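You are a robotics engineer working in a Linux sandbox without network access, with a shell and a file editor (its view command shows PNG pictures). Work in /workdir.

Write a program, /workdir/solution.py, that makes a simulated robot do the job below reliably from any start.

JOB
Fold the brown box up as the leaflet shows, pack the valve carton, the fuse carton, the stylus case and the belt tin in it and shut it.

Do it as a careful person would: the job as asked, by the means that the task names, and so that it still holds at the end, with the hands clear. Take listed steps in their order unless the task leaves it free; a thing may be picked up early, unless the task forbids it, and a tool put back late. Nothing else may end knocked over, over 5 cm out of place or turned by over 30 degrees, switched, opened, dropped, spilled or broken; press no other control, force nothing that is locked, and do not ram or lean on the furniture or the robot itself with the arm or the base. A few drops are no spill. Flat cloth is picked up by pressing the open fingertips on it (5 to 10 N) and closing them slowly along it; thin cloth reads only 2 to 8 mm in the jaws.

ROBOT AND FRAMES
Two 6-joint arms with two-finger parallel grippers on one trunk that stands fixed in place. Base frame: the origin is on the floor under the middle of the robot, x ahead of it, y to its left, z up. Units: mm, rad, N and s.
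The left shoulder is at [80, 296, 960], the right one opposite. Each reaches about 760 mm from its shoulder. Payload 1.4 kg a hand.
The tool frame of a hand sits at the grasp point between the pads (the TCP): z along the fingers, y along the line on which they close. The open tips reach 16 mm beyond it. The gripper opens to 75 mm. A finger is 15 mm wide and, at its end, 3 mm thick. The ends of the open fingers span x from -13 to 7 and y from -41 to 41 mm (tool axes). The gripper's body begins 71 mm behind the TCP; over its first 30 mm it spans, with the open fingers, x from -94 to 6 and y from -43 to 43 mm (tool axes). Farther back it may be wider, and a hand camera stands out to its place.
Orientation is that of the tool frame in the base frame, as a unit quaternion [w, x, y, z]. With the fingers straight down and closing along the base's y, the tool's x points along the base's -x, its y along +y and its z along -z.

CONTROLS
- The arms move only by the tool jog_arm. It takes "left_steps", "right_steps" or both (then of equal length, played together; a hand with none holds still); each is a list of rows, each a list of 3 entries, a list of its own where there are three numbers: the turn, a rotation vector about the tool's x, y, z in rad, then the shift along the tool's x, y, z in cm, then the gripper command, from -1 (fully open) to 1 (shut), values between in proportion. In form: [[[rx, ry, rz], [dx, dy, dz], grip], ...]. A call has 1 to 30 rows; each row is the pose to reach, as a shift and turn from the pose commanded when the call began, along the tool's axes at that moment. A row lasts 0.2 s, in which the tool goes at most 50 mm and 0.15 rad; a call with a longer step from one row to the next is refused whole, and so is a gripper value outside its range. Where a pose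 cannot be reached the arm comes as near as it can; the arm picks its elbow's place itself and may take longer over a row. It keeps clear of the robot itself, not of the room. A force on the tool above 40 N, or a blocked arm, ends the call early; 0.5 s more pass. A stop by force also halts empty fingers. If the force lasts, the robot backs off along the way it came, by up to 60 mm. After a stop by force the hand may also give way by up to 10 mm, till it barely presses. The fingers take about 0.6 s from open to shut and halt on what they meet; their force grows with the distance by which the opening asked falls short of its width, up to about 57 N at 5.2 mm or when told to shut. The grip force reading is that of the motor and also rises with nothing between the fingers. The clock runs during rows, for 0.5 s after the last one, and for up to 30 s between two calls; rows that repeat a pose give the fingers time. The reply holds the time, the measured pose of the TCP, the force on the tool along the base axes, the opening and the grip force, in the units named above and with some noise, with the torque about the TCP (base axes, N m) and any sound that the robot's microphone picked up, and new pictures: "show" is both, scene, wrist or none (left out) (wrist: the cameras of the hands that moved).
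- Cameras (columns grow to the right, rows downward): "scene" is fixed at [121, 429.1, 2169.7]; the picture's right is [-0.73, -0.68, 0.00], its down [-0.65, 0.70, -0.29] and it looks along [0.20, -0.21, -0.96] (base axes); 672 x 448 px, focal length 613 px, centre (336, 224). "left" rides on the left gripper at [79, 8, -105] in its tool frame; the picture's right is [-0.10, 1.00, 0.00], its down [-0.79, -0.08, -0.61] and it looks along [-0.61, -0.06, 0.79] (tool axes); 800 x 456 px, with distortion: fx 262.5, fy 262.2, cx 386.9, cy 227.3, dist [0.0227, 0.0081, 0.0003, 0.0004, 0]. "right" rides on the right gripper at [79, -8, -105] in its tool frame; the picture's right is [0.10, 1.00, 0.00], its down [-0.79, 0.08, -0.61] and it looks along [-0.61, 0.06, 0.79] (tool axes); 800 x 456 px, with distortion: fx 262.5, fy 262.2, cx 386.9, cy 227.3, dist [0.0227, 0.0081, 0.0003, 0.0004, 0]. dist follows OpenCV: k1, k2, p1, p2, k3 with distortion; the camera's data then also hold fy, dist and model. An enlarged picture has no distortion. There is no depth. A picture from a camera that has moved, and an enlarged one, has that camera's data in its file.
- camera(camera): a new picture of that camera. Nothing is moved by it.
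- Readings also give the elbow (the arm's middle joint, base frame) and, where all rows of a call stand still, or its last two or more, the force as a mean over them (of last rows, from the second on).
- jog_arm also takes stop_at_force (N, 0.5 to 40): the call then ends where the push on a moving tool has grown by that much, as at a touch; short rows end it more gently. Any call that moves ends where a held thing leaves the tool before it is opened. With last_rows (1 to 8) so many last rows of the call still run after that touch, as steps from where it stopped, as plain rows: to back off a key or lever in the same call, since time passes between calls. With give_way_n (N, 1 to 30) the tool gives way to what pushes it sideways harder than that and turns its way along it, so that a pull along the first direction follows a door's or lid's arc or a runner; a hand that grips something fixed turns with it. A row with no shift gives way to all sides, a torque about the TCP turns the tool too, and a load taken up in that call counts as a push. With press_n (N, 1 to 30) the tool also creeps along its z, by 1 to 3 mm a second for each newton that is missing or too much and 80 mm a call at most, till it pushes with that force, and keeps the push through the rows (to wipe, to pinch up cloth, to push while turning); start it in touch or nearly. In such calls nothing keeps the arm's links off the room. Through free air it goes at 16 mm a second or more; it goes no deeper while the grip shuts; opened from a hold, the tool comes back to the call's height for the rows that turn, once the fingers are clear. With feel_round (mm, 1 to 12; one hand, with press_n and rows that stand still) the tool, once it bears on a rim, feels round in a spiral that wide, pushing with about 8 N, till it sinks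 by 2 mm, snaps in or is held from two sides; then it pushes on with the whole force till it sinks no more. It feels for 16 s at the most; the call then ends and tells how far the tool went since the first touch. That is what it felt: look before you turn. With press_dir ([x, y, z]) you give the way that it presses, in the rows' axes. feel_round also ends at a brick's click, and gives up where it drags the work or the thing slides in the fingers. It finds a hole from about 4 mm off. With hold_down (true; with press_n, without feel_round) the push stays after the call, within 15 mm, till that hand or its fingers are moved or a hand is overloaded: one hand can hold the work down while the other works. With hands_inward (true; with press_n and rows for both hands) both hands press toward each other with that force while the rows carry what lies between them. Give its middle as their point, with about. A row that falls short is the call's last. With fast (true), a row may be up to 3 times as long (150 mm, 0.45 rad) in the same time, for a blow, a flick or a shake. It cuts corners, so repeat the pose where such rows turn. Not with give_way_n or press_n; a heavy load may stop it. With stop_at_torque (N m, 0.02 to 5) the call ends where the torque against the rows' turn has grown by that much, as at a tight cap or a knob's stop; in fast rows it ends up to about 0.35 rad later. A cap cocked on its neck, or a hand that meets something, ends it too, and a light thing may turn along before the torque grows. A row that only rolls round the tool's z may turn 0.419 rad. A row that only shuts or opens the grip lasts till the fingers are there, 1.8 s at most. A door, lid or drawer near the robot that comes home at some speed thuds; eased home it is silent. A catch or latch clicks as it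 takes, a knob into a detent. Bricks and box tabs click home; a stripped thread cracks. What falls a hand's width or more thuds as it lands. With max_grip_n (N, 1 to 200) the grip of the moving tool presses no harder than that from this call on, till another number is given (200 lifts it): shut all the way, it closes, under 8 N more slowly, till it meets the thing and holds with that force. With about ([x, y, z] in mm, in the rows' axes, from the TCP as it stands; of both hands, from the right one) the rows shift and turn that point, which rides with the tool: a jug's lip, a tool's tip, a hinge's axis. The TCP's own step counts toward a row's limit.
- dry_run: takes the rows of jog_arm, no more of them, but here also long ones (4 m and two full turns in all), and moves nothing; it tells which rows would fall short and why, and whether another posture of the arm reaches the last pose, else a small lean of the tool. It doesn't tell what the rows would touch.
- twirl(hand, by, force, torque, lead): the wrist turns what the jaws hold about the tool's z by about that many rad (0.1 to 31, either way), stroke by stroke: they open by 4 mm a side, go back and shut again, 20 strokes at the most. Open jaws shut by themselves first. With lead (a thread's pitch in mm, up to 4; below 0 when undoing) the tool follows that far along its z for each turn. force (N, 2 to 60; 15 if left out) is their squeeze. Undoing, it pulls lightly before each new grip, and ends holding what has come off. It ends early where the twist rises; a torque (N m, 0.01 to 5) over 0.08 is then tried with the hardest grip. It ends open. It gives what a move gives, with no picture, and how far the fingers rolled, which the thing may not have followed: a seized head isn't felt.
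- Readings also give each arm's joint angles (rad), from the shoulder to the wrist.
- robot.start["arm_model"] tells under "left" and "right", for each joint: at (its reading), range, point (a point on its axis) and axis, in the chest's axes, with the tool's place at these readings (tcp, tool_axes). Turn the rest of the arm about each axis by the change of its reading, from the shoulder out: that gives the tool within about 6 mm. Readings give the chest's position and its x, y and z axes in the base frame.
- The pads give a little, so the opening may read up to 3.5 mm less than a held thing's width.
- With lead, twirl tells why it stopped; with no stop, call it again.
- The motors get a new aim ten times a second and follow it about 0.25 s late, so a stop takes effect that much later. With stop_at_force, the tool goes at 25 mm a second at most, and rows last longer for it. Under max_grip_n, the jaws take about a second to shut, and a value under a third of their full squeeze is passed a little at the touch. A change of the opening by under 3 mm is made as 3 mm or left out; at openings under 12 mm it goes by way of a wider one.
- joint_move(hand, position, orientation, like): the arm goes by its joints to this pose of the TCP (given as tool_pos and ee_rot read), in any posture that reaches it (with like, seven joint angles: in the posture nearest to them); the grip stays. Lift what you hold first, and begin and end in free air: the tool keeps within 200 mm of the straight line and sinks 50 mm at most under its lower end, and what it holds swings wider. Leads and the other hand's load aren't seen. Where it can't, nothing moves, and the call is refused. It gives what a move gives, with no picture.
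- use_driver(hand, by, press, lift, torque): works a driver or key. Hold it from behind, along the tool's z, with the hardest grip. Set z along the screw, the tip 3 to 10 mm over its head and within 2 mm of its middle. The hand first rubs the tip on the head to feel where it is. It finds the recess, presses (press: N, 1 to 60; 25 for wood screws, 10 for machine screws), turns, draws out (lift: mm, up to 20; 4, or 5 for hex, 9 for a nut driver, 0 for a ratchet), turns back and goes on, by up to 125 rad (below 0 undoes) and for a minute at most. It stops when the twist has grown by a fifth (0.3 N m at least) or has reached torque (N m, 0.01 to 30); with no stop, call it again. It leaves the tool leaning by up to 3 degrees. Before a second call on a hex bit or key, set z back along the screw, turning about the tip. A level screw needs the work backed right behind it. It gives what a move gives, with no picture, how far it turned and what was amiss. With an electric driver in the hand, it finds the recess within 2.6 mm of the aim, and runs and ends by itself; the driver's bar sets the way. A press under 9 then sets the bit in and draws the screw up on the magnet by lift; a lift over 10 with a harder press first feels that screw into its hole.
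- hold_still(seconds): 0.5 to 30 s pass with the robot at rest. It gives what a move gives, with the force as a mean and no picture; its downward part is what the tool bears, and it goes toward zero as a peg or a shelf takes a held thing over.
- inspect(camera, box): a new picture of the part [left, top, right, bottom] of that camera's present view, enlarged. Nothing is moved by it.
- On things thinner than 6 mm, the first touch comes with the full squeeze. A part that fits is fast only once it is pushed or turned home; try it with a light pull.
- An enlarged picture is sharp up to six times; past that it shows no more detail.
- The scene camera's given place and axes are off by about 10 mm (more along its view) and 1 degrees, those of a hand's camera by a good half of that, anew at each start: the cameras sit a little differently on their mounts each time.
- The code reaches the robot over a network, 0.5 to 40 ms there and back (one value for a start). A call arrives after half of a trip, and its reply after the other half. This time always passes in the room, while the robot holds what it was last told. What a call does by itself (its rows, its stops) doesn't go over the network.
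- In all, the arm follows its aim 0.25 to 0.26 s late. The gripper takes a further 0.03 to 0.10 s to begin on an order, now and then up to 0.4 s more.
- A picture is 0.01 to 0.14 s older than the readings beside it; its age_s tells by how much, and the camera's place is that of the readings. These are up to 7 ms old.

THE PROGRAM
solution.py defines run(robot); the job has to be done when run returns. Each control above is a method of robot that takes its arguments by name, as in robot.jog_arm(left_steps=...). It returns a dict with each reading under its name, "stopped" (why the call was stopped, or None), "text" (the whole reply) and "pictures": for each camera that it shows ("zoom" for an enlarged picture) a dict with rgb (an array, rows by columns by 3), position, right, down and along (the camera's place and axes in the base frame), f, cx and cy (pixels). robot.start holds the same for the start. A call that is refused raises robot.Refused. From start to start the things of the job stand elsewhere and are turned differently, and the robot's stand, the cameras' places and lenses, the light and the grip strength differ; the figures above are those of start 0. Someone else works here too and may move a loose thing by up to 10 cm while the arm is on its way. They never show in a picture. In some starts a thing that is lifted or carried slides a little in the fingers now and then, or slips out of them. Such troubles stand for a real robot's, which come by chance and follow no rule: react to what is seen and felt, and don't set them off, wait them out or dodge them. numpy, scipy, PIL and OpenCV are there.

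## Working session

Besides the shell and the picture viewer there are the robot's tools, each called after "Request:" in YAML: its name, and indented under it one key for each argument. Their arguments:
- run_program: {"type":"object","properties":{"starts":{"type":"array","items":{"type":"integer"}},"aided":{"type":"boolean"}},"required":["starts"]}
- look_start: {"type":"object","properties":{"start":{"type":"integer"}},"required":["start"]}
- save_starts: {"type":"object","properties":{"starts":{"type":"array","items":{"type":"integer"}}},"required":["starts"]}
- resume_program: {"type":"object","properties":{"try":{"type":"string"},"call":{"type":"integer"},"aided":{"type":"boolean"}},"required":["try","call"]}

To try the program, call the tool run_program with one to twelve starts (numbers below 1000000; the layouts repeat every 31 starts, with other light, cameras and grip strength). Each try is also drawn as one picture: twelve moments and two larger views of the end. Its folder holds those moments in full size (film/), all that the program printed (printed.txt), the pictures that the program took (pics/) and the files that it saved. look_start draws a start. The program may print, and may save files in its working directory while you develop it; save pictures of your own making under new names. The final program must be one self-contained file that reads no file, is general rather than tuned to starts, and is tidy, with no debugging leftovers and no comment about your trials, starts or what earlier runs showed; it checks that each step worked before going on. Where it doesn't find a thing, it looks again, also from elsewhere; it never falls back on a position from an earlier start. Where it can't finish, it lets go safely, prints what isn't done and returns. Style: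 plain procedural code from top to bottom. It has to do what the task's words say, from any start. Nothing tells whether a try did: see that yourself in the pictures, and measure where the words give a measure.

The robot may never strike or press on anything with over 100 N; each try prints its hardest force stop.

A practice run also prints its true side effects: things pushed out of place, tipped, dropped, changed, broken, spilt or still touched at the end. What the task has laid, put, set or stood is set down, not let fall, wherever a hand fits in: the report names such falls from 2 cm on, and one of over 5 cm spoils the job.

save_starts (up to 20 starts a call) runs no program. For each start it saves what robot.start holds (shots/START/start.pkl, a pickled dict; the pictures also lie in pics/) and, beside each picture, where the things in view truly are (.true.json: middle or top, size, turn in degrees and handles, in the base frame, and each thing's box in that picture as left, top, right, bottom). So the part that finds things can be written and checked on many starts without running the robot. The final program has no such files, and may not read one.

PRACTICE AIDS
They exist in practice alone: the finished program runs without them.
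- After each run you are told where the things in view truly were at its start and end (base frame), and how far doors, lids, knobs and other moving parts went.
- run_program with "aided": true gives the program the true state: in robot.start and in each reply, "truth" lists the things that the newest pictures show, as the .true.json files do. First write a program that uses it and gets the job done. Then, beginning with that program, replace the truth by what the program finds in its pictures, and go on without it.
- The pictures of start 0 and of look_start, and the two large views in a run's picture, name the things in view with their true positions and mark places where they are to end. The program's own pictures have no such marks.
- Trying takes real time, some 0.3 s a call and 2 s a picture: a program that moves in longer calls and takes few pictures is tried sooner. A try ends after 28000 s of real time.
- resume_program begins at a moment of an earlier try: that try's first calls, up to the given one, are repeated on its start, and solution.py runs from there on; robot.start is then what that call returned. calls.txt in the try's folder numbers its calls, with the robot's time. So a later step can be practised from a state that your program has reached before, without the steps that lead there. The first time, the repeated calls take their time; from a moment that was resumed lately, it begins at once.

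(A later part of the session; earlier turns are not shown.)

```bash
cd /workdir; cat src/a_kin.py src/b_move.py
```

```text
"""Folds a flat mailer box, packs four things in it and shuts it.

Lengths are in mm, forces in N, and angles in degrees except for the arms' joints. The pose of a hand is that of the
middle between its fingertips. The box frame lies on the table under the middle of the box's floor, with +y toward the
lid and +x toward the side called right.
"""
from types import SimpleNamespace

import cv2
import numpy as np
from scipy.optimize import least_squares
from scipy.spatial.transform import Rotation

S = SimpleNamespace()
X, Y, Z = np.eye(3)
ZERO = np.zeros(3)
TABLE = 740.0


class Setback(Exception):
    """A step did not go as meant; the caller lets go, looks again and tries anew."""


# ---------------------------------------------------------------- geometry

def sin(angle):
    return np.sin(np.radians(angle))


def cos(angle):
    return np.cos(np.radians(angle))


def atan2(y, x):
    return np.degrees(np.arctan2(y, x))


def unit(vector):
    return vector / np.maximum(np.linalg.norm(vector, axis=-1, keepdims=True), 1e-9)


def heading(azimuth):
    return np.array([cos(azimuth), sin(azimuth), 0.0])


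def pose(rotation, place=ZERO):
    T = np.eye(4)
    T[:3, :3], T[:3, 3] = rotation, place
    return T


def shift(vector):
    return pose(np.eye(3), vector)


def raised(T, height):
    return shift(Z * height) @ T


def spin(vector):
    return cv2.Rodrigues(np.asarray(vector, float))[0]


def spin_of(rotation):
    return Rotation.from_matrix(rotation).as_rotvec()


def turn(axis, angle, point=ZERO):
    """The motion that turns by angle about the axis through point."""
    R = spin(np.asarray(axis, float) * np.radians(angle))
    return pose(R, point - R @ point)


def inverse(T):
    return pose(T[:3, :3].T, -T[:3, :3].T @ T[:3, 3])


def moved(T, points):
    return np.asarray(points, float) @ T[:3, :3].T + T[:3, 3]


def between(A, B, share):
    R = A[:3, :3] @ spin(share * spin_of(A[:3, :3].T @ B[:3, :3]))
    return pose(R, A[:3, 3] + share * (B[:3, 3] - A[:3, 3]))


def steps_needed(A, B, length, angle=0.12):
    far = np.linalg.norm(B[:3, 3] - A[:3, 3]) / length
    round_ = np.linalg.norm(spin_of(A[:3, :3].T @ B[:3, :3])) / angle
    return max(1, int(np.ceil(max(far, round_))))


def ramp(count, *ranges):
    """count even steps through each (first, last) pair, without the first values."""
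    return list(zip(*[np.linspace(a, b, count + 1)[1:] for a, b in ranges]))


def on_table(x, y, yaw):
    """The pose, or the array of poses, of something that lies flat on the table."""
    T = np.zeros(np.shape(x) + (4, 4))
    T[..., 0, 0] = T[..., 1, 1] = cos(yaw)
    T[..., 1, 0], T[..., 0, 1] = sin(yaw), -sin(yaw)
    T[..., 0, 3], T[..., 1, 3], T[..., 2, 3] = x, y, TABLE
    T[..., 2, 2] = T[..., 3, 3] = 1
    return T


def planar(T):
    return np.array([T[0, 3], T[1, 3], atan2(T[1, 0], T[0, 0])])


def hand_pose(place, camera_side, lean=0.0, toward=0.0):
    """Fingers down at place, the camera at the azimuth camera_side, the hand leaning toward another azimuth."""
    R = turn(heading(toward + 90), lean) @ turn(Z, camera_side) @ turn(X, 180)
    return pose(R[:3, :3], place)


def slanted(T, slant):
    """The hand leaning toward its camera, the lower corner of the fingertips at the height of their former end."""
    return T @ turn(Y, -slant) @ shift([0, 0, -6 * abs(np.tan(np.radians(slant)))])


# ---------------------------------------------------------------- the arms

HANDS = ('left', 'right')
SIDE = {'left': 1, 'right': -1}
OTHER = {'left': 'right', 'right': 'left'}
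SHOULDER = {hand: np.array([60, 300 * SIDE[hand], 960.4]) for hand in HANDS}
UPPER_ARM, FOREARM, FOREARM_BEND, WRIST_LINK = 263.9, 252.2, 0.240, 74.6
WRIST_TO_TIPS = np.array([43.9, 0, 182.0])
TCP_TO_TIPS = shift([0, 0, 16])
JOINTS = [0, 1, 3, 4, 5, 6]
LOWEST = np.array([-2.583, -1.536, 0.035, -1.536, 0.035, -2.059])
HIGHEST = np.array([3.019, 2.059, 3.054, 1.536, 3.107, 2.059])
STIFFNESS = np.array([80, 80, 80, 18, 11, 11.0]) * 1000
FRICTION_LAG = np.radians([0.15, 0.42, 0.42, 0.42, 0.3, 0.22])


def linkage(hand, q):
    """The pose of the fingertips, and a point on the axis and the axis of each joint."""
    side = SIDE[hand]
    swing = spin(-side * q[0] * Z)
    shoulder = SHOULDER[hand] + 20 * swing[:, 0]
    elbow = shoulder + UPPER_ARM * swing @ spin(q[1] * Y)[:, 2]
    wrist = elbow + FOREARM * swing @ spin((q[1] + q[2] - FOREARM_BEND) * Y)[:, 2]
    pitched = swing @ spin((q[1] + q[2] + q[3]) * Y)
    knuckle = wrist + WRIST_LINK * pitched[:, 2]
    R = pitched @ spin(-side * (q[4] - np.pi / 2) * X) @ spin(-side * q[5] * Z)
    points = np.array([SHOULDER[hand], shoulder, elbow, wrist, knuckle, knuckle])
    axes = np.array([-side * Z, swing[:, 1], swing[:, 1], swing[:, 1], -side * pitched[:, 0], -side * R[:, 2]])
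    return pose(R, knuckle + R @ WRIST_TO_TIPS), points, axes


def tips_at(hand, q):
    return linkage(hand, q)[0]


def jacobian(hand, q, point):
    """How a point that rides on the hand moves with each joint, a row to a joint."""
    _, points, axes = linkage(hand, q)
    return np.cross(axes, point - points)


def joints_for(hand, T):
    """The joint angles for a pose or an array of poses, and the room left to the nearest limit (below 0: none)."""
    side, R = SIDE[hand], T[..., :3, :3]
    wx, wy, wz = np.moveaxis(T[..., :3, 3] - R @ WRIST_TO_TIPS - SHOULDER[hand], -1, 0)
    swing = np.arctan2(wy, wx)
    c, s = np.cos(swing)[..., None], np.sin(swing)[..., None]
    out, across, up = c * R[..., 0, :] + s * R[..., 1, :], c * R[..., 1, :] - s * R[..., 0, :], R[..., 2, :]
    pitch = np.arctan2(out[..., 2], up[..., 2]) % (2 * np.pi)
    tilt = -np.arcsin(np.clip(across[..., 2], -1, 1))
    ahead = np.cos(pitch) * out[..., 0] - np.sin(pitch) * up[..., 0]
    along = np.sin(pitch) * out[..., 0] + np.cos(pitch) * up[..., 0]
    roll = np.arctan2(np.cos(tilt) * across[..., 0] + np.sin(tilt) * along, ahead)
    far, high = np.hypot(wx, wy) - 20 - WRIST_LINK * np.sin(pitch), wz - WRIST_LINK * np.cos(pitch)
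    stretch = (far ** 2 + high ** 2 - UPPER_ARM ** 2 - FOREARM ** 2) / (2 * UPPER_ARM * FOREARM)
    bend = np.arccos(np.clip(stretch, -1, 1))
    lift = np.arctan2(far, high) - np.arctan2(FOREARM * np.sin(bend), UPPER_ARM + FOREARM * np.cos(bend))
    elbow = bend + FOREARM_BEND
    q = np.stack([-side * swing, lift, elbow, pitch - lift - elbow, np.pi / 2 - side * tilt, -side * roll], -1)
    reading = q - S.offset[hand]
    room = np.minimum(reading - LOWEST, HIGHEST - reading).min(-1)
    return q, np.minimum(room, 2 * (1 - stretch) - 0.06)


def finger_corners(gap, sign):
    """The hull of one finger in the hand's frame."""
    sections = [(0, -6, 2.3), (-26, -29, 7), (-46, -46, 17), (-70, -88, 32)]
    corners = [(x, sign * (gap / 2 + y), z) for z, back, thick in sections for x in (6, back) for y in (0, thick)]
    return np.array(corners, float)


def block(xs, ys, zs):
    return np.array([(x, y, z) for x in xs for y in ys for z in zs], float)


PALM = block((-95, 8), (-70, 70), (-84, -130))
WRIST = block((-80, -8), (-36, 36), (-130, -260))
CAMERA = block((0, 100), (-28, 28), (-105, -150))


def hand_parts(gap):
    return [finger_corners(gap, 1), finger_corners(gap, -1), PALM, WRIST, CAMERA]


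# ---------------------------------------------------------------- moving

WORLD = np.eye(4)
OPEN = 75.0


def way(T, gap=None, force=ZERO, at=ZERO, rows=1, stride=30):
    """A waypoint: a pose, the opening, the force put on the work and where on the hand it acts, and the pace."""
    return SimpleNamespace(pose=T, gap=gap, force=np.asarray(force, float), at=np.asarray(at, float), rows=rows,
                           stride=stride)


def ask(control, **arguments):
    try:
        reply = getattr(S.robot, control)(**arguments)
    except S.robot.Refused as refusal:
        raise Setback(f'{control} was refused: {refusal}')
    if 'left_tool_pos' in reply:
        S.reading = reply
    S.heard += str(reply.get('heard', ''))
    return reply


def read_pose(hand):
    rotation = Rotation.from_quat(np.roll(S.reading[hand + '_ee_rot'], -1)).as_matrix()
    return pose(rotation, S.reading[hand + '_tool_pos']) @ TCP_TO_TIPS


def read_joints(hand):
    return joints_for(hand, read_pose(hand))[0]


def true_pose(hand):
    return tips_at(hand, read_joints(hand) + S.offset[hand])


def opening(hand):
    return S.reading[hand + '_finger_gap']


def squeeze(hand):
    return S.reading[hand + '_gripper_force']


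def aim(hand):
    """The pose last aimed at, in the box frame."""
    return inverse(S.box) @ S.aim[hand].pose


def take_over(hand, gap):
    """After a stop, the arm holds the pose that it has got to."""
    S.command[hand], S.joints[hand] = read_pose(hand), read_joints(hand) + S.offset[hand]
    S.aim[hand], S.lag[hand] = way(true_pose(hand), gap), np.zeros(6)


def command_for(hand, T, force, at):
    """The pose to command so that the soft arm, with its offsets and its friction, is at T and pushes with force."""
    q, room = joints_for(hand, T)
    if room < -0.02:
        raise Setback(f'the {hand} arm does not reach {np.round(T[:3, 3])}')
    S.lag[hand] = np.clip(S.lag[hand] + (q - S.joints[hand]) * FRICTION_LAG / FRICTION_LAG[0], -FRICTION_LAG, FRICTION_LAG)
    S.joints[hand] = q
    bend = jacobian(hand, q, moved(T, at)) @ force / STIFFNESS
    bend *= min(1, 92 / (1e-6 + np.linalg.norm(bend @ jacobian(hand, q, T[:3, 3]))))
    return tips_at(hand, np.clip(q - S.offset[hand] + S.lag[hand] + bend, LOWEST + 0.003, HIGHEST - 0.003))


def rows_for(hand, waypoints, frame):
    rows, last = [], S.command[hand]
    for point in waypoints:
        start = S.aim[hand]
        end = way(frame @ point.pose, start.gap if point.gap is None else point.gap, frame[:3, :3] @ point.force, point.at)
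        count = max(point.rows, steps_needed(start.pose, end.pose, point.stride))
        for share in np.arange(1, count + 1) / count:
            target = command_for(hand, between(start.pose, end.pose, share), start.force + share * (end.force - start.force),
                                 start.at + share * (end.at - start.at))
            parts = steps_needed(last, target, 44, 0.14)
            gap = start.gap + share * (end.gap - start.gap)
            rows += [(between(last, target, (part + 1) / parts), gap) for part in range(parts)]
            last = target
        S.aim[hand] = end
    return rows


def play(left=None, right=None, frame=None, grip=200):
    """Takes one hand or both through waypoints, given in the box frame unless another frame is named."""
    frame = S.box if frame is None else frame
    before = dict(S.aim)
    try:
        rows = {hand: rows_for(hand, points, frame) for hand, points in zip(HANDS, (left, right)) if points}
    except Setback:
        S.aim = before
        raise
    count = max(len(own) for own in rows.values())
    for first in range(0, count, 30):
        steps = {}
        for hand, own in rows.items():
            batch = (own + own[-1:] * count)[first:min(first + 30, count)]
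            origin = TCP_TO_TIPS @ inverse(S.command[hand])
            changes = [(origin @ T @ inverse(TCP_TO_TIPS), gap) for T, gap in batch]
            steps[hand + '_steps'] = [[spin_of(T[:3, :3]).tolist(), (T[:3, 3] / 10).tolist(),
                                       float(np.clip(1 - 2 * gap / OPEN, -1, 1))] for T, gap in changes]
            S.command[hand] = batch[-1][0]
        reply = ask('jog_arm', max_grip_n=grip, **steps)
        short = [text for key, text in reply.items() if 'out of reach' in key]
        if reply['stopped'] or short:
            for hand in HANDS if reply['stopped'] else rows:
                take_over(hand, S.aim[hand].gap)
                S.adrift.add(hand)
            raise Setback(f"a move ended early: {reply['stopped'] or short[0]}")


def move(hand, waypoints, **options):
    play(**{hand: waypoints}, **options)


def outward(hand, place):
    """The azimuth from the shoulder to a place."""
    return atan2(place[1] - SHOULDER[hand][1], place[0] - SHOULDER[hand][0])


def eased(hand, T):
    """The pose T, leaning toward the shoulder or away from it as little as the arm needs to reach it."""
    axis = heading(outward(hand, T[:3, 3]) + 90)
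    for lean in (0, -5, 5, -10, 10, -15, 15, -20, 20, -30, 30, -40, -50):
        leaning = turn(axis, lean, T[:3, 3]) @ T
        if joints_for(hand, leaning)[1] > 0.06:
            return leaning
    return T


def at_height(hand, T, height):
    return eased(hand, raised(T, max(0, TABLE + height - T[2, 3])))


def travel(hand, goal, gap=None, height=100, frame=None):
    """Up to a clear height, over to above the goal by the joints, and down to the goal."""
    goal = (S.box if frame is None else frame) @ goal
    first, last = at_height(hand, S.aim[hand].pose, height), at_height(hand, goal, height)
    q_first, q_last = joints_for(hand, first)[0], joints_for(hand, last)[0]
    count = int(abs(q_last - q_first).max() / 0.3) + 1
    over = [tips_at(hand, q_first + (q_last - q_first) * k / count) for k in range(1, count + 1)]
    path = [way(first)] + [way(at_height(hand, T, height - 5), gap, stride=40) for T in over] + [way(goal), way(goal)]
    move(hand, path, frame=WORLD)


def rest_pose(hand):
    return hand_pose([250, 370 * SIDE[hand], TABLE + 220], 180)


def anchor(hand, T):
    """Goes to T in free air by an absolute move, after which the pose commanded is known exactly."""
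    q = joints_for(hand, T)[0]
    target = tips_at(hand, q - S.offset[hand])
    tcp = target @ inverse(TCP_TO_TIPS)
    ask('joint_move', hand=hand, position=tcp[:3, 3].tolist(), like=np.insert(q - S.offset[hand], 2, 0).tolist(),
        orientation=np.roll(Rotation.from_matrix(tcp[:3, :3]).as_quat(), 1).tolist())
    S.command[hand], S.joints[hand], S.aim[hand] = target, q, way(T, S.aim[hand].gap)
    S.lag[hand] = np.zeros(6)
    S.adrift.discard(hand)


def park(hand, height=200):
    if np.linalg.norm(S.aim[hand].pose[:3, 3] - rest_pose(hand)[:3, 3]) > 20:
        travel(hand, rest_pose(hand), OPEN, height, WORLD)
    if hand in S.adrift:
        anchor(hand, rest_pose(hand))
```

```bash
cd /workdir; cat src/c_box.py src/d_survey.py src/z_run.py dev/hooks.py mk2.sh
```

```text
# ---------------------------------------------------------------- the box and how it is seen

HALF_CARD = 1.4


def mirrored(outline):
    return [(-x, y) for x, y in reversed(outline)]


def whole(half):
    return half + mirrored(half)


def panel_table():
    """For each panel: its parent, a point on its crease, the azimuth at which it lies from there, its outline."""
    panels = {
        'floor': (None, (0, 0), 0, whole([(96.5, -69), (96.5, 69)])),
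        'front wall': ('floor', (0, -69), -90, whole([(97.6, -117), (97.6, -69)])),
        'wall top': ('front wall', (0, -117), -90, whole([(93.4, -124), (93.4, -117)])),
        'inner wall': ('wall top', (0, -124), -90,
                       whole([(35.6, -168), (37.5, -171), (68.3, -171), (70.3, -168), (90.5, -168), (93, -124)])),
        'back wall': ('floor', (0, 69), 90, whole([(96.7, 69), (96.7, 117)])),
        'lid': ('back wall', (0, 117), 90, whole([(92.8, 117), (92.8, 246)])),
        'lid flap': ('lid', (0, 246), 90, whole([(87.9, 246), (76.3, 285.6)])),
    }
    side = [(96.5, -65.8), (144.5, -65.8), (144.5, 65.8), (96.5, 65.8)]
    back_ear = [(99.8, 65.8), (142.6, 65.8), (142.7, 100.8), (133, 120.6), (99.8, 120.6)]
    front_ear = [(99.6, -124.5), (132.3, -124.5), (142.2, -104.9), (142.3, -65.8), (99.6, -65.8)]
    wing = [(92.2, 122.7), (100.5, 124.8), (108.6, 130.1), (116.4, 138.7), (125, 151.4), (132.8, 167.2), (133, 223),
            (92.2, 239.2)]
    for name, sign in (('left', -1), ('right', 1)):
        flip = mirrored if sign < 0 else list
        panels[name + ' side'] = ('floor', (96.5 * sign, 0), 90 - 90 * sign, flip(side))
        panels[name + ' back ear'] = (name + ' side', (120 * sign, 65.8), 90, flip(back_ear))
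        panels[name + ' front ear'] = (name + ' side', (120 * sign, -65.8), -90, flip(front_ear))
        panels[name + ' lid wing'] = ('lid', (92.2 * sign, 192), 90 - 90 * sign, flip(wing))
    return {name: SimpleNamespace(parent=parent, crease=np.r_[crease, HALF_CARD], out=out,
                                  axis=np.cross(heading(out), Z), outline=np.array(outline, float))
            for name, (parent, crease, out, outline) in panels.items()}


PANELS = panel_table()
NAMES = list(PANELS)


def lineage(name):
    return [] if name == 'floor' else [name] + lineage(PANELS[name].parent)


def edge_table():
    """Points along all outlines of the flat blank, each with its panel, its way, and the crease that it lies on."""
    rows = []
    for index, (name, panel) in enumerate(PANELS.items()):
        creases = [name] * (name != 'floor') + [other for other in NAMES if PANELS[other].parent == name]
        for a, b in zip(panel.outline, np.roll(panel.outline, -1, 0)):
            length = np.linalg.norm(b - a)
            count = int((length - 2) / 4.5) if length > 7.5 else 0
            for share in (np.arange(count) + 0.5) / max(count, 1):
                point, way = np.r_[a + share * (b - a), HALF_CARD], np.r_[(b - a) / length, 0]
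                on = [other for other in creases if abs(way @ PANELS[other].axis) > 0.99
                      and abs((point - PANELS[other].crease) @ heading(PANELS[other].out)) < 1]
                rows.append((index, point, way, NAMES.index(on[0]) if on else 0))
    panel, point, way, crease = (np.array(column) for column in zip(*rows))
    return SimpleNamespace(panel=panel, point=point, way=way, crease=crease)


def border_table():
    """For each panel, the lines that bound it as rows of (a, b, c), with a x + b y + c above 0 inside."""
    table = np.zeros((len(NAMES), 8, 3)) + [0, 0, 99]
    for index, panel in enumerate(PANELS.values()):
        hull = cv2.convexHull(panel.outline.astype('f4'))[:, 0].astype(float)
        inward = unit((np.roll(hull, -1, 0) - hull)[:, ::-1] * [-1, 1])
        table[index, :len(hull)] = np.c_[inward, -(inward * hull).sum(1)]
    return table


EDGES, BORDERS = edge_table(), border_table()
CARRIES = np.array([[name in lineage(other) for other in NAMES] for name in NAMES])


def panel_frames(angles):
    """Where each panel of the flat blank gets to at these crease angles, in the box frame."""
    frames = {'floor': np.eye(4)}
    for name in NAMES[1:]:
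        panel = PANELS[name]
        frames[name] = frames[panel.parent] @ turn(panel.axis, angles[name], panel.crease)
    return np.array(list(frames.values()))


def rays_meet_card(frames, eye, points, own):
    """Whether the sight line to each point meets another panel before the point, and whether behind it."""
    R, place = frames[:, :3, :3], frames[:, :3, 3]
    start = np.einsum('pji,pj->pi', R, eye - place)
    ray = (points - eye) @ R
    rise = np.where(abs(ray[..., 2]) < 1e-6, 1e-6, ray[..., 2])
    share = (HALF_CARD - start[:, None, 2]) / rise
    hit = start[:, None, :2] + share[..., None] * ray[..., :2]
    inside = (hit @ BORDERS[:, :, :2].transpose(0, 2, 1) + BORDERS[:, None, :, 2]).min(2)
    inside[own, np.arange(len(own))] = -99
    beyond = (share - 1) * abs(rise)
    return ((inside > -1) & (share > 0) & (beyond < -2)).any(0), ((inside > -2.5) & (beyond >= -2)).any(0)


def visible_edges(angles, eye, part=None):
    """The edge points that show from eye, in the box frame; clear tells those with no card behind them."""
    frames = panel_frames(angles)
    fold = np.array([90] + [angles[name] for name in NAMES[1:]])[EDGES.crease]
    pick = (fold > 25) & (CARRIES[NAMES.index(part)][EDGES.panel] if part else True)
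    panel, on_crease, fold = EDGES.panel[pick], EDGES.crease[pick] > 0, fold[pick]
    R = frames[panel, :3, :3]
    point = np.einsum('nij,nj->ni', R, EDGES.point[pick]) + frames[panel, :3, 3]
    way, face = np.einsum('nij,nj->ni', R, EDGES.way[pick]), R[:, :, 2]
    outward, sight = np.cross(way, face), unit(eye - point)
    facing, cut_shows = (sight * face).sum(1), (sight * outward).sum(1) > 0
    inner = on_crease & (facing > 0)
    layer = np.where(inner, 1, np.sign(facing) * np.where(cut_shows, -1, 1))
    away = outward * np.maximum(abs(facing), 0.05)[:, None] + face * (0.1 * layer)[:, None]
    point = point + HALF_CARD * (face * layer[:, None] - outward * (inner * np.minimum(fold / 90, 2))[:, None])
    hidden, backed = rays_meet_card(frames, eye, point, panel)
    keep = ~hidden & (point[:, 2] > -1)
    return SimpleNamespace(point=point[keep], way=way[keep], away=away[keep], panel=panel[keep], frames=frames,
                           clear=(~backed & ~inner)[keep], crease=on_crease[keep])


def project(view, points):
    """The pixels of points given in the camera's frame; points out of its field land outside the picture."""
    depth = np.maximum(points[..., 2], 1.0)
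    x, y = np.clip(points[..., 0] / depth, -3, 3), np.clip(points[..., 1] / depth, -3, 3)
    k1, k2, p1, p2, k3 = view.dist
    r = np.minimum(x * x + y * y, 4)
    grow = 1 + r * (k1 + r * (k2 + r * k3))
    x, y = x * grow + 2 * p1 * x * y + p2 * (r + 2 * x * x), y * grow + p1 * (r + 2 * y * y) + 2 * p2 * x * y
    return np.stack([x, y], -1) * view.focal + view.centre


def lookup(image, pixels):
    """The image's values at the nearest pixels, and 0 outside it."""
    column, row = np.rint(pixels[..., 0]).astype(int), np.rint(pixels[..., 1]).astype(int)
    inside = (column >= 0) & (column < image.shape[1]) & (row >= 0) & (row < image.shape[0])
    values = image[np.where(inside, row, 0), np.where(inside, column, 0)]
    return values * inside.reshape(inside.shape + (1,) * (image.ndim - 2))


def make_view(picture, hand, camera, hands):
    """A picture with its camera's true pose and the mask of where no hand is; hands holds their poses and gaps."""
    rgb = picture['rgb'].astype('f4')
    view = SimpleNamespace(rgb=rgb, hand=hand, pose=camera, dist=picture.get('dist', np.zeros(5)), slopes={},
                           focal=np.array([picture['f'], picture.get('fy', picture['f'])]),
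                           centre=np.array([picture['cx'], picture['cy']]) - 0.5)
    view.shades = np.dstack([rgb[..., 0] - 1.15 * rgb[..., 2], rgb.mean(2)])
    covered = np.zeros(rgb.shape[:2], 'u1')
    for name, (T, gap) in hands.items():
        parts = hand_parts(gap)[:3 if name == hand else 5]
        for corners in parts:
            points = moved(inverse(camera) @ T, corners)
            if points[:, 2].max() > 30:
                cv2.fillConvexPoly(covered, cv2.convexHull(np.rint(project(view, points)).astype('i4')), 1)
    covered[:2], covered[-2:], covered[:, :2], covered[:, -2:] = 1, 1, 1, 1
    view.room = cv2.distanceTransform(1 - covered, cv2.DIST_L2, 3)
    return view


def slopes(view, blur):
    """The gradients of brownness and of brightness, each against the brightness round it, and the free mask."""
    if blur not in view.slopes:
        soft = cv2.GaussianBlur(view.shades, (0, 0), blur)
        down, right = np.gradient(soft, axis=(0, 1))
        scale = 2.5 * blur / (soft[..., 1:] + 15)
        free = (view.room > 4 + blur)[..., None]
        view.slopes[blur] = (np.dstack([right * scale, down * scale]) * free).astype('f4')
    return view.slopes[blur]


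def image_edges(view, seen, edges):
    """Pixels, unit normals and lengths of the edge points; seen is the box's pose in the camera, or several."""
    R, place = np.swapaxes(seen[..., :3, :3], -1, -2), seen[..., None, :3, 3]
    pixels = project(view, edges.point @ R + place)
    along = project(view, (edges.point + edges.way) @ R + place) - pixels
    normal = unit(along[..., ::-1] * [1, -1])
    outward = project(view, (edges.point + edges.away) @ R + place) - pixels
    return pixels, normal * np.sign((normal * outward).sum(-1, keepdims=True)), np.linalg.norm(along, axis=-1)


def edge_score(view, seen, edges, blur):
    """How well the picture bears these edges out."""
    pixels, normal, length = image_edges(view, seen, edges)
    slope = lookup(slopes(view, blur), pixels)
    across = slope[..., :2] * normal[..., :1] + slope[..., 2:] * normal[..., 1:]
    along = slope[..., :2] * normal[..., 1:] - slope[..., 2:] * normal[..., :1]
    outline = np.tanh(-across[..., 0] / 0.25) - np.tanh(abs(along[..., 0]) / 0.25)
    shading = np.tanh(abs(across[..., 1]) / 0.2) - np.tanh(abs(along[..., 1]) / 0.2)
    score = np.where(edges.clear, 0.8 * outline + 0.3 * shading, np.where(edges.crease, 0.25, 0.6) * shading)
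    return ((score - 0.15 * slope.any(-1)) * np.minimum(length, 1.0)).sum(-1)


def search_pose(view, box, angles, reach, swing, step):
    """The best pose on a grid round box, reach wide to all sides and turned by up to swing."""
    edges = visible_edges(angles, moved(inverse(box), view.pose[:3, 3]))
    sparse = slice(None, None, 3 if step > 5 else 2)
    edges = SimpleNamespace(**{key: value[sparse] for key, value in vars(edges).items()})
    x, y, yaw = planar(box)
    far = np.linalg.norm(view.pose[:3, 3] - box[:3, 3])
    blur = float(np.clip(np.round(0.7 * step * view.focal[0] / far), 2, 6))
    dx, dy = np.mgrid[-reach:reach + 1:step, -reach:reach + 1:step].reshape(2, -1)
    best = (-np.inf, box)
    for twist in np.arange(-swing, swing + 0.1, step / 2):
        boxes = on_table(x + dx, y + dy, yaw + twist)
        score = edge_score(view, inverse(view.pose) @ boxes, edges, blur)
        if score.max() > best[0]:
            best = (score.max(), boxes[score.argmax()])
    return best[1]


def search_angle(view, box, angles, name, low, high):
    seen, eye = inverse(view.pose) @ box, moved(inverse(box), view.pose[:3, 3])
    tries = np.arange(low, high + 0.1, 2.5)
    scores = [edge_score(view, seen, visible_edges({**angles, name: angle}, eye, name), 1.5) for angle in tries]
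    return tries[np.argmax(scores)]


def nearest_edges(view, pixels, normal, clear, radius):
    """For each pixel, how far along its normal the picture's edge lies, whether there is one, and whether it shows."""
    offsets = np.arange(-radius - 1, radius + 1.1, 0.5)
    grid = (pixels[:, None] + normal[:, None] * offsets[:, None]).astype('f4')
    soft = cv2.GaussianBlur(view.shades, (0, 0), max(0.7, radius / 10))
    profile = cv2.remap(soft, grid[..., 0], grid[..., 1], cv2.INTER_LINEAR, borderMode=cv2.BORDER_REPLICATE)
    fall = (profile[:, :-2] - profile[:, 2:]) / (profile[..., 1].mean(1) + 15)[:, None, None] * max(1, radius / 8)
    strength = np.where(clear[:, None], fall[..., 0] + 0.25 * abs(fall[..., 1]), abs(fall[..., 1]))
    strength = strength * (lookup(view.room, grid)[:, 1:-1] > 3)
    offsets, rows = offsets[1:-1], np.arange(len(pixels))
    peak = np.clip((strength * (1 - 0.5 * (offsets / radius) ** 2)).argmax(1), 1, len(offsets) - 2)
    before, top, after = (strength[rows, peak + k] for k in (-1, 0, 1))
    offset = offsets[peak] + np.clip(0.25 * (before - after) / np.minimum(before - 2 * top + after, -1e-6), -0.5, 0.5)
    shows = lookup(view.room, pixels) > 6
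    return offset, shows & (top > np.where(clear, 0.04, 0.025)) & (top >= np.maximum(before, after)), shows


def fit_box(view, box, angles, slack, pose_slack, radii):
    """Draws the box's pose and the angles named in slack to the picture's edges; the slacks say how far they may go."""
    names, angles, eye = list(slack), dict(angles), view.pose[:3, 3]
    prior = 1 / np.r_[pose_slack, [slack[name] for name in names]] ** 2
    gone = np.zeros(len(prior))
    for radius in radii:
        seen = inverse(view.pose) @ box
        edges = visible_edges(angles, moved(inverse(box), eye))
        pixels, normal, length = image_edges(view, seen, edges)
        offset, found, shows = nearest_edges(view, pixels, normal, edges.clear, radius)
        motions = [np.broadcast_to(axis, edges.point.shape) for axis in (X, Y, Z)]
        motions += [np.cross(np.radians(axis), edges.point) for axis in (X, Y, Z)]
        for name in names:
            index, panel = NAMES.index(name), PANELS[name]
            frame = edges.frames[index]
            swing = np.cross(np.radians(frame[:3, :3] @ panel.axis), edges.point - moved(frame, panel.crease))
            motions.append(swing * CARRIES[index][edges.panel][:, None])
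        nudged = project(view, moved(seen, edges.point + 0.01 * np.array(motions)))
        rates = ((nudged - pixels) * normal).sum(-1).T / 0.01
        trust = found * np.minimum(length, 1) * np.where(edges.clear, 1, np.where(edges.crease, 0.1, 0.3))
        change = np.zeros(len(prior))
        for scale in (radius, radius / 2, radius / 3, radius / 4):
            weight = trust / (1 + ((offset - rates @ change) / scale) ** 2) ** 2 / max(1, radius / 4) ** 2
            known = rates.T @ (rates * weight[:, None])
            change = np.linalg.solve(known + np.diag(prior), rates.T @ (weight * offset) - prior * gone)
        gone += change
        box = box @ pose(spin(np.radians(change[3:6])), change[:3])
        for name, step in zip(names, change[6:]):
            angles[name] += step
    agrees, counts = found & (abs(offset - rates @ change) < 1.3), shows & edges.clear
    doubt = np.sqrt(np.diag(np.linalg.inv(known + np.diag(prior))))
    return SimpleNamespace(box=box, angles=angles, known=known[:6, :6], doubt=dict(zip(names, doubt[6:])),
                           place_doubt=doubt[[0, 1, 5]].max(), support=(agrees & counts).sum(),
                           match=(agrees & counts).sum() / max(counts.sum(), 1))


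# ---------------------------------------------------------------- calibration and the map of the table

FLAT = {name: 0.0 for name in NAMES[1:]}
MAP_CELL = 4.0
MAP_X, MAP_Y = np.meshgrid(np.arange(100, 900, MAP_CELL), np.arange(-600, 800, MAP_CELL), indexing='ij')


def small_motion(values):
    return pose(spin(np.radians(values[3:])), values[:3])


def snapshot(hand):
    """A picture, with the readings of both arms and the camera's nominal seat on the hand."""
    picture = ask('camera', camera=hand)['pictures'][hand]
    axes = Rotation.from_matrix(np.array([picture['right'], picture['down'], picture['along']]).T).as_matrix()
    return SimpleNamespace(hand=hand, picture=picture, joints={name: read_joints(name) for name in HANDS},
                           gaps={name: opening(name) for name in HANDS},
                           seat=inverse(read_pose(hand)) @ pose(axes, picture['position']))


def camera_pose(shot, offset, mount):
    return tips_at(shot.hand, shot.joints[shot.hand] + offset) @ shot.seat @ small_motion(mount)


def view_of(shot):
    hands = {name: (tips_at(name, shot.joints[name] + S.offset[name]), shot.gaps[name]) for name in HANDS}
    return make_view(shot.picture, shot.hand, camera_pose(shot, S.offset[shot.hand], S.mount[shot.hand]), hands)


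def fingertip_corners(shot, mount):
    corners = [(6, sign * (shot.gaps[shot.hand] / 2 + 1.1), 0) for sign in (-1, 1)]
    return moved(inverse(shot.seat @ small_motion(mount)), corners)


def find_fingertips(shots, view):
    """The pixels of the two open fingertips, which stay dark while the scene behind them changes."""
    bright = np.percentile([shot.picture['rgb'].max(2) for shot in shots], 70, axis=0).astype('f4')
    tips = []
    for column, row in np.rint(project(view, fingertip_corners(shots[0], np.zeros(6)))).astype(int):
        patch = cv2.resize(bright[row - 30:row + 45, column - 30:column + 31], None, fx=4, fy=4, interpolation=cv2.INTER_CUBIC)
        dark = patch < (np.percentile(patch[-60:], 12) + np.median(patch[:60])) / 2
        labels = cv2.connectedComponents(dark.astype('u1'))[1]
        rows, columns = np.nonzero(labels == np.bincount(labels[-8:][dark[-8:]], minlength=1).argmax())
        top = rows < rows.min() + 10
        tips.append((np.array([columns[top].mean(), rows[top].mean()]) + 0.5) / 4 + [column - 30.5, row - 30.5])
    return np.array(tips)


def solve_calibration(shots, fingertips, moved_at):
    """The joints' offsets, the cameras' seats and the blank's pose (anew from shot moved_at on) that suit the shots."""
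    def misfit(values):
        arms = dict(zip(HANDS, values[:24].reshape(2, 12)))
        errors = [values[:24] / np.tile([2.5] * 6 + [4] * 3 + [0.6] * 3, 2), (values[24:27] - values[27:]) / 100]
        for index, shot in enumerate(shots):
            camera = camera_pose(shot, np.radians(arms[shot.hand][:6]), arms[shot.hand][6:])
            error = inverse(camera @ shot.seen) @ on_table(*(values[24:27] if index < moved_at else values[27:]))
            errors.append(shot.weights @ np.r_[error[:3, 3], np.degrees(spin_of(error[:3, :3]))])
        for hand, (shot, view, pixels) in fingertips.items():
            errors.append((project(view, fingertip_corners(shot, arms[hand][6:])) - pixels).ravel())
        return np.concatenate(errors)

    start = [np.r_[np.degrees(S.offset[hand]), S.mount[hand]] for hand in HANDS] + [planar(S.box)] * 2
    return least_squares(misfit, np.concatenate(start), loss='soft_l1', f_scale=3, max_nfev=12, ftol=1e-4)


def calibrate(shots, fingertips):
    best = solve_calibration(shots, fingertips, 0)
    if best.cost > 12 * len(shots) + 20:
        other = min((solve_calibration(shots, fingertips, k) for k in range(1, len(shots))), key=lambda fit: fit.cost, default=best)
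        best = other if other.cost < best.cost - 20 else best
    for hand, values in zip(HANDS, best.x[:24].reshape(2, 12)):
        S.offset[hand], S.mount[hand] = np.radians(values[:6]), values[6:]
        q = joints_for(hand, S.command[hand])[0] - S.lag[hand] + S.offset[hand]
        S.joints[hand], S.aim[hand] = q, way(tips_at(hand, q), S.aim[hand].gap)
    S.box = on_table(*best.x[27:])
    return best.cost


def sight_blank(hand, searches):
    """A shot in which the flat blank was found, with its pose in the camera and how sure that is; or None."""
    shot = snapshot(hand)
    view = view_of(shot)
    for reach, swing, step in searches:
        guess = search_pose(view, S.box, FLAT, reach, swing, step)
        fit = fit_box(view, guess, FLAT, {}, [30, 30, 30, 5, 5, 8], (24, 24, 16, 12, 8, 5, 4, 3, 3)[0 if step > 5 else 3:])
        if fit.match > 0.6 and fit.support > 80:
            _, points, axes = linkage(hand, shot.joints[hand])
            play_of_joints = np.c_[np.cross(axes, fit.box[:3, 3] - points) @ fit.box[:3, :3], np.degrees(axes @ fit.box[:3, :3])]
            spread = 0.0025 ** 2 * play_of_joints.T @ play_of_joints + np.linalg.inv(fit.known) + np.diag([0.2] * 3 + [0.003] * 3)
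            shot.seen, shot.weights = inverse(view.pose) @ fit.box, np.linalg.cholesky(np.linalg.inv(spread)).T
            S.box = on_table(*planar(fit.box))
            return shot
    return None


def viewpoint(hand, target, roll=0, lean=0, sideways=0, height=180, farthest=600):
    """A reachable pose from which the hand's camera sees the target in the free part of its picture."""
    azimuth = outward(hand, target)
    for extra in (0, -8, 8, -16, 16, -24, -32, -40):
        T = turn(heading(azimuth), sideways) @ hand_pose(ZERO, azimuth + 180 + roll, lean + extra, azimuth)
        eye, ray = moved(T, [79, 0, -121]), T[:3, :3] @ [-sin(20), 0, cos(20)]
        T = shift(target - eye + ray * (TABLE + height + eye[2] - target[2]) / ray[2]) @ T
        T = shift(X * min(0, farthest - moved(T, np.vstack(hand_parts(OPEN)))[:, 0].max())) @ T
        if joints_for(hand, T)[1] > 0.1 and T[0, 3] > 200:
            return T
    return None


def find_blank():
    """The first sight of the blank, from high up and from several places if need be."""
    for y, roll in ((170, 0), (260, 45), (60, -45), (330, 0), (0, 0)):
        S.box = on_table(450, y, 0)
        travel('left', viewpoint('left', S.box[:3, 3], roll, height=270), OPEN, 220, WORLD)
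        shot = sight_blank('left', [(200, 65, 10)])
        if shot:
            return shot
    raise Setback('the flat box was not found')


def take_calibration_shots(hand, shots, fingertips, postures):
    for roll, lean, sideways, height in postures:
        own = [shot for shot in shots if shot.hand == hand]
        T = viewpoint(hand, moved(S.box, [0, 10 + 40 * SIDE[hand], 0]), roll, lean, sideways, height)
        if T is not None:
            travel(hand, T, OPEN, 130, WORLD)
            shot = sight_blank(hand, [(80, 10, 8) if len(own) < 2 else (24, 4, 4), (140, 40, 10)])
            if shot:
                shots.append(shot)
                calibrate(shots, fingertips)
    own = [shot for shot in shots if shot.hand == hand]
    if len(own) < 4:
        raise Setback(f'the {hand} camera saw the flat box too seldom')
    fingertips[hand] = (own[0], view_of(own[0]), find_fingertips(own, view_of(own[0])))
    calibrate(shots, fingertips)


def table_picture(shots):
    """The table from above, put together from the shots: colours against that of the mat, and where the blank lay."""
    layers = []
    for shot in shots:
        view = view_of(shot)
        cells = np.dstack([MAP_X, MAP_Y, MAP_X * 0 + TABLE])
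        pixels = project(view, moved(inverse(view.pose), cells))
        blank = np.zeros(MAP_X.shape, 'u1')
        for panel in PANELS.values():
            corners = moved(view.pose @ shot.seen, np.c_[panel.outline, np.zeros(len(panel.outline))])
            cv2.fillPoly(blank, [np.rint(map_cell(corners)).astype('i4')], 1)
        apart = cv2.distanceTransform(1 - blank, cv2.DIST_L2, 3) * MAP_CELL
        steep = np.linalg.norm(cells - view.pose[:3, 3], axis=2) < 2.6 * (view.pose[2, 3] - TABLE)
        shows = (lookup(view.room, pixels) > 8) & steep
        colour = lookup(cv2.GaussianBlur(view.rgb, (0, 0), 1), pixels) + 3
        round_blank = colour[shows & (apart > 8) & (apart < 40)]
        brown = round_blank[:, 0] / round_blank[:, 2]
        colour = colour / np.median(round_blank[brown <= np.median(brown)], 0)
        colour[apart < 9] = 1
        layers.append(np.ma.array(colour, mask=np.repeat(~shows[..., None], 3, 2)))
    layers = np.ma.array(layers)
    return np.ma.median(layers, 0).filled(np.nan)


def map_cell(points):
    return np.stack([points[..., 1] - MAP_Y[0, 0], points[..., 0] - MAP_X[0, 0]], -1) / MAP_CELL


def map_table(shots):
    """Finds the table's near and left edge, the foot of the leaflet, and how far each place is from the board."""
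    colour = table_picture(shots)
    S.table_picture = colour


def survey():
    for hand in HANDS:
        anchor(hand, rest_pose(hand))
    shots, fingertips = [find_blank()], {}
    calibrate(shots, fingertips)
    take_calibration_shots('left', shots, fingertips, [(-80, -10, 0, 230), (80, -10, 0, 230), (95, 0, -25, 130),
                                                       (20, -35, 0, 130), (-95, 0, 25, 130), (0, 22, 0, 130),
                                                       (-30, -15, -35, 120), (30, -15, 35, 120)])
    park('left')
    take_calibration_shots('right', shots, fingertips, [(0, 0, 0, 250), (-75, -20, 0, 220), (75, -20, 0, 220),
                                                        (90, -45, 0, 120), (0, -10, 0, 130), (-30, -25, 30, 130),
                                                        (40, -25, -30, 130)])
    park('right')
    S.shots = shots
    map_table(shots)


def begin(robot):
    S.robot, S.reading, S.heard, S.adrift = robot, robot.start, '', set()
    S.offset = {hand: np.zeros(6) for hand in HANDS}
    S.mount = {hand: np.zeros(6) for hand in HANDS}
    S.command, S.joints, S.aim, S.lag = {}, {}, {}, {}
    for hand in HANDS:
        take_over(hand, OPEN)
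    S.angles = dict(FLAT)


def run(robot):
    begin(robot)
    survey()


# ======== development only
import pickle, time, traceback
np.set_printoptions(precision=1, suppress=True, linewidth=200)
D = SimpleNamespace(calls=0, truth={}, log=[], t0=time.time(), marks={})
_ask, _run, _calibrate = ask, run, calibrate
def ask(control, **k):
    D.calls += 1
    r = _ask(control, **k)
    for t in r.get('truth', []): D.truth[t['name']] = t
    if r.get('heard'): print('   heard', r['heard'])
    return r
def state():
    return pickle.loads(pickle.dumps({k: v for k, v in vars(S).items() if k not in ('robot', 'shots', 'table_picture')}))
def calibrate(shots, tips):
    c = _calibrate(shots, tips); D.cost = c; D.tips = tips; return c
def run(robot):
    try: _run(robot)
    except Exception: print(traceback.format_exc()[-900:])
    print('calls', D.calls, f'real {time.time()-D.t0:.0f}s cpu {time.process_time():.0f}s')
    if hasattr(S, 'shots'):
        print('shots', len(S.shots), f'cost {D.cost:.0f}', planar(S.box), *[np.r_[np.degrees(S.offset[h]), S.mount[h]] for h in HANDS], *[(true_pose(h) - S.aim[h].pose)[:3, 3] for h in HANDS])
        pickle.dump((state(), S.shots), open('survey.pkl', 'wb'))
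#!/bin/bash
cd /workdir; cat src/*.py "$@" > solution.py; python3 -m py_compile solution.py; python3 -m pyflakes solution.py 2>/dev/null | head
```

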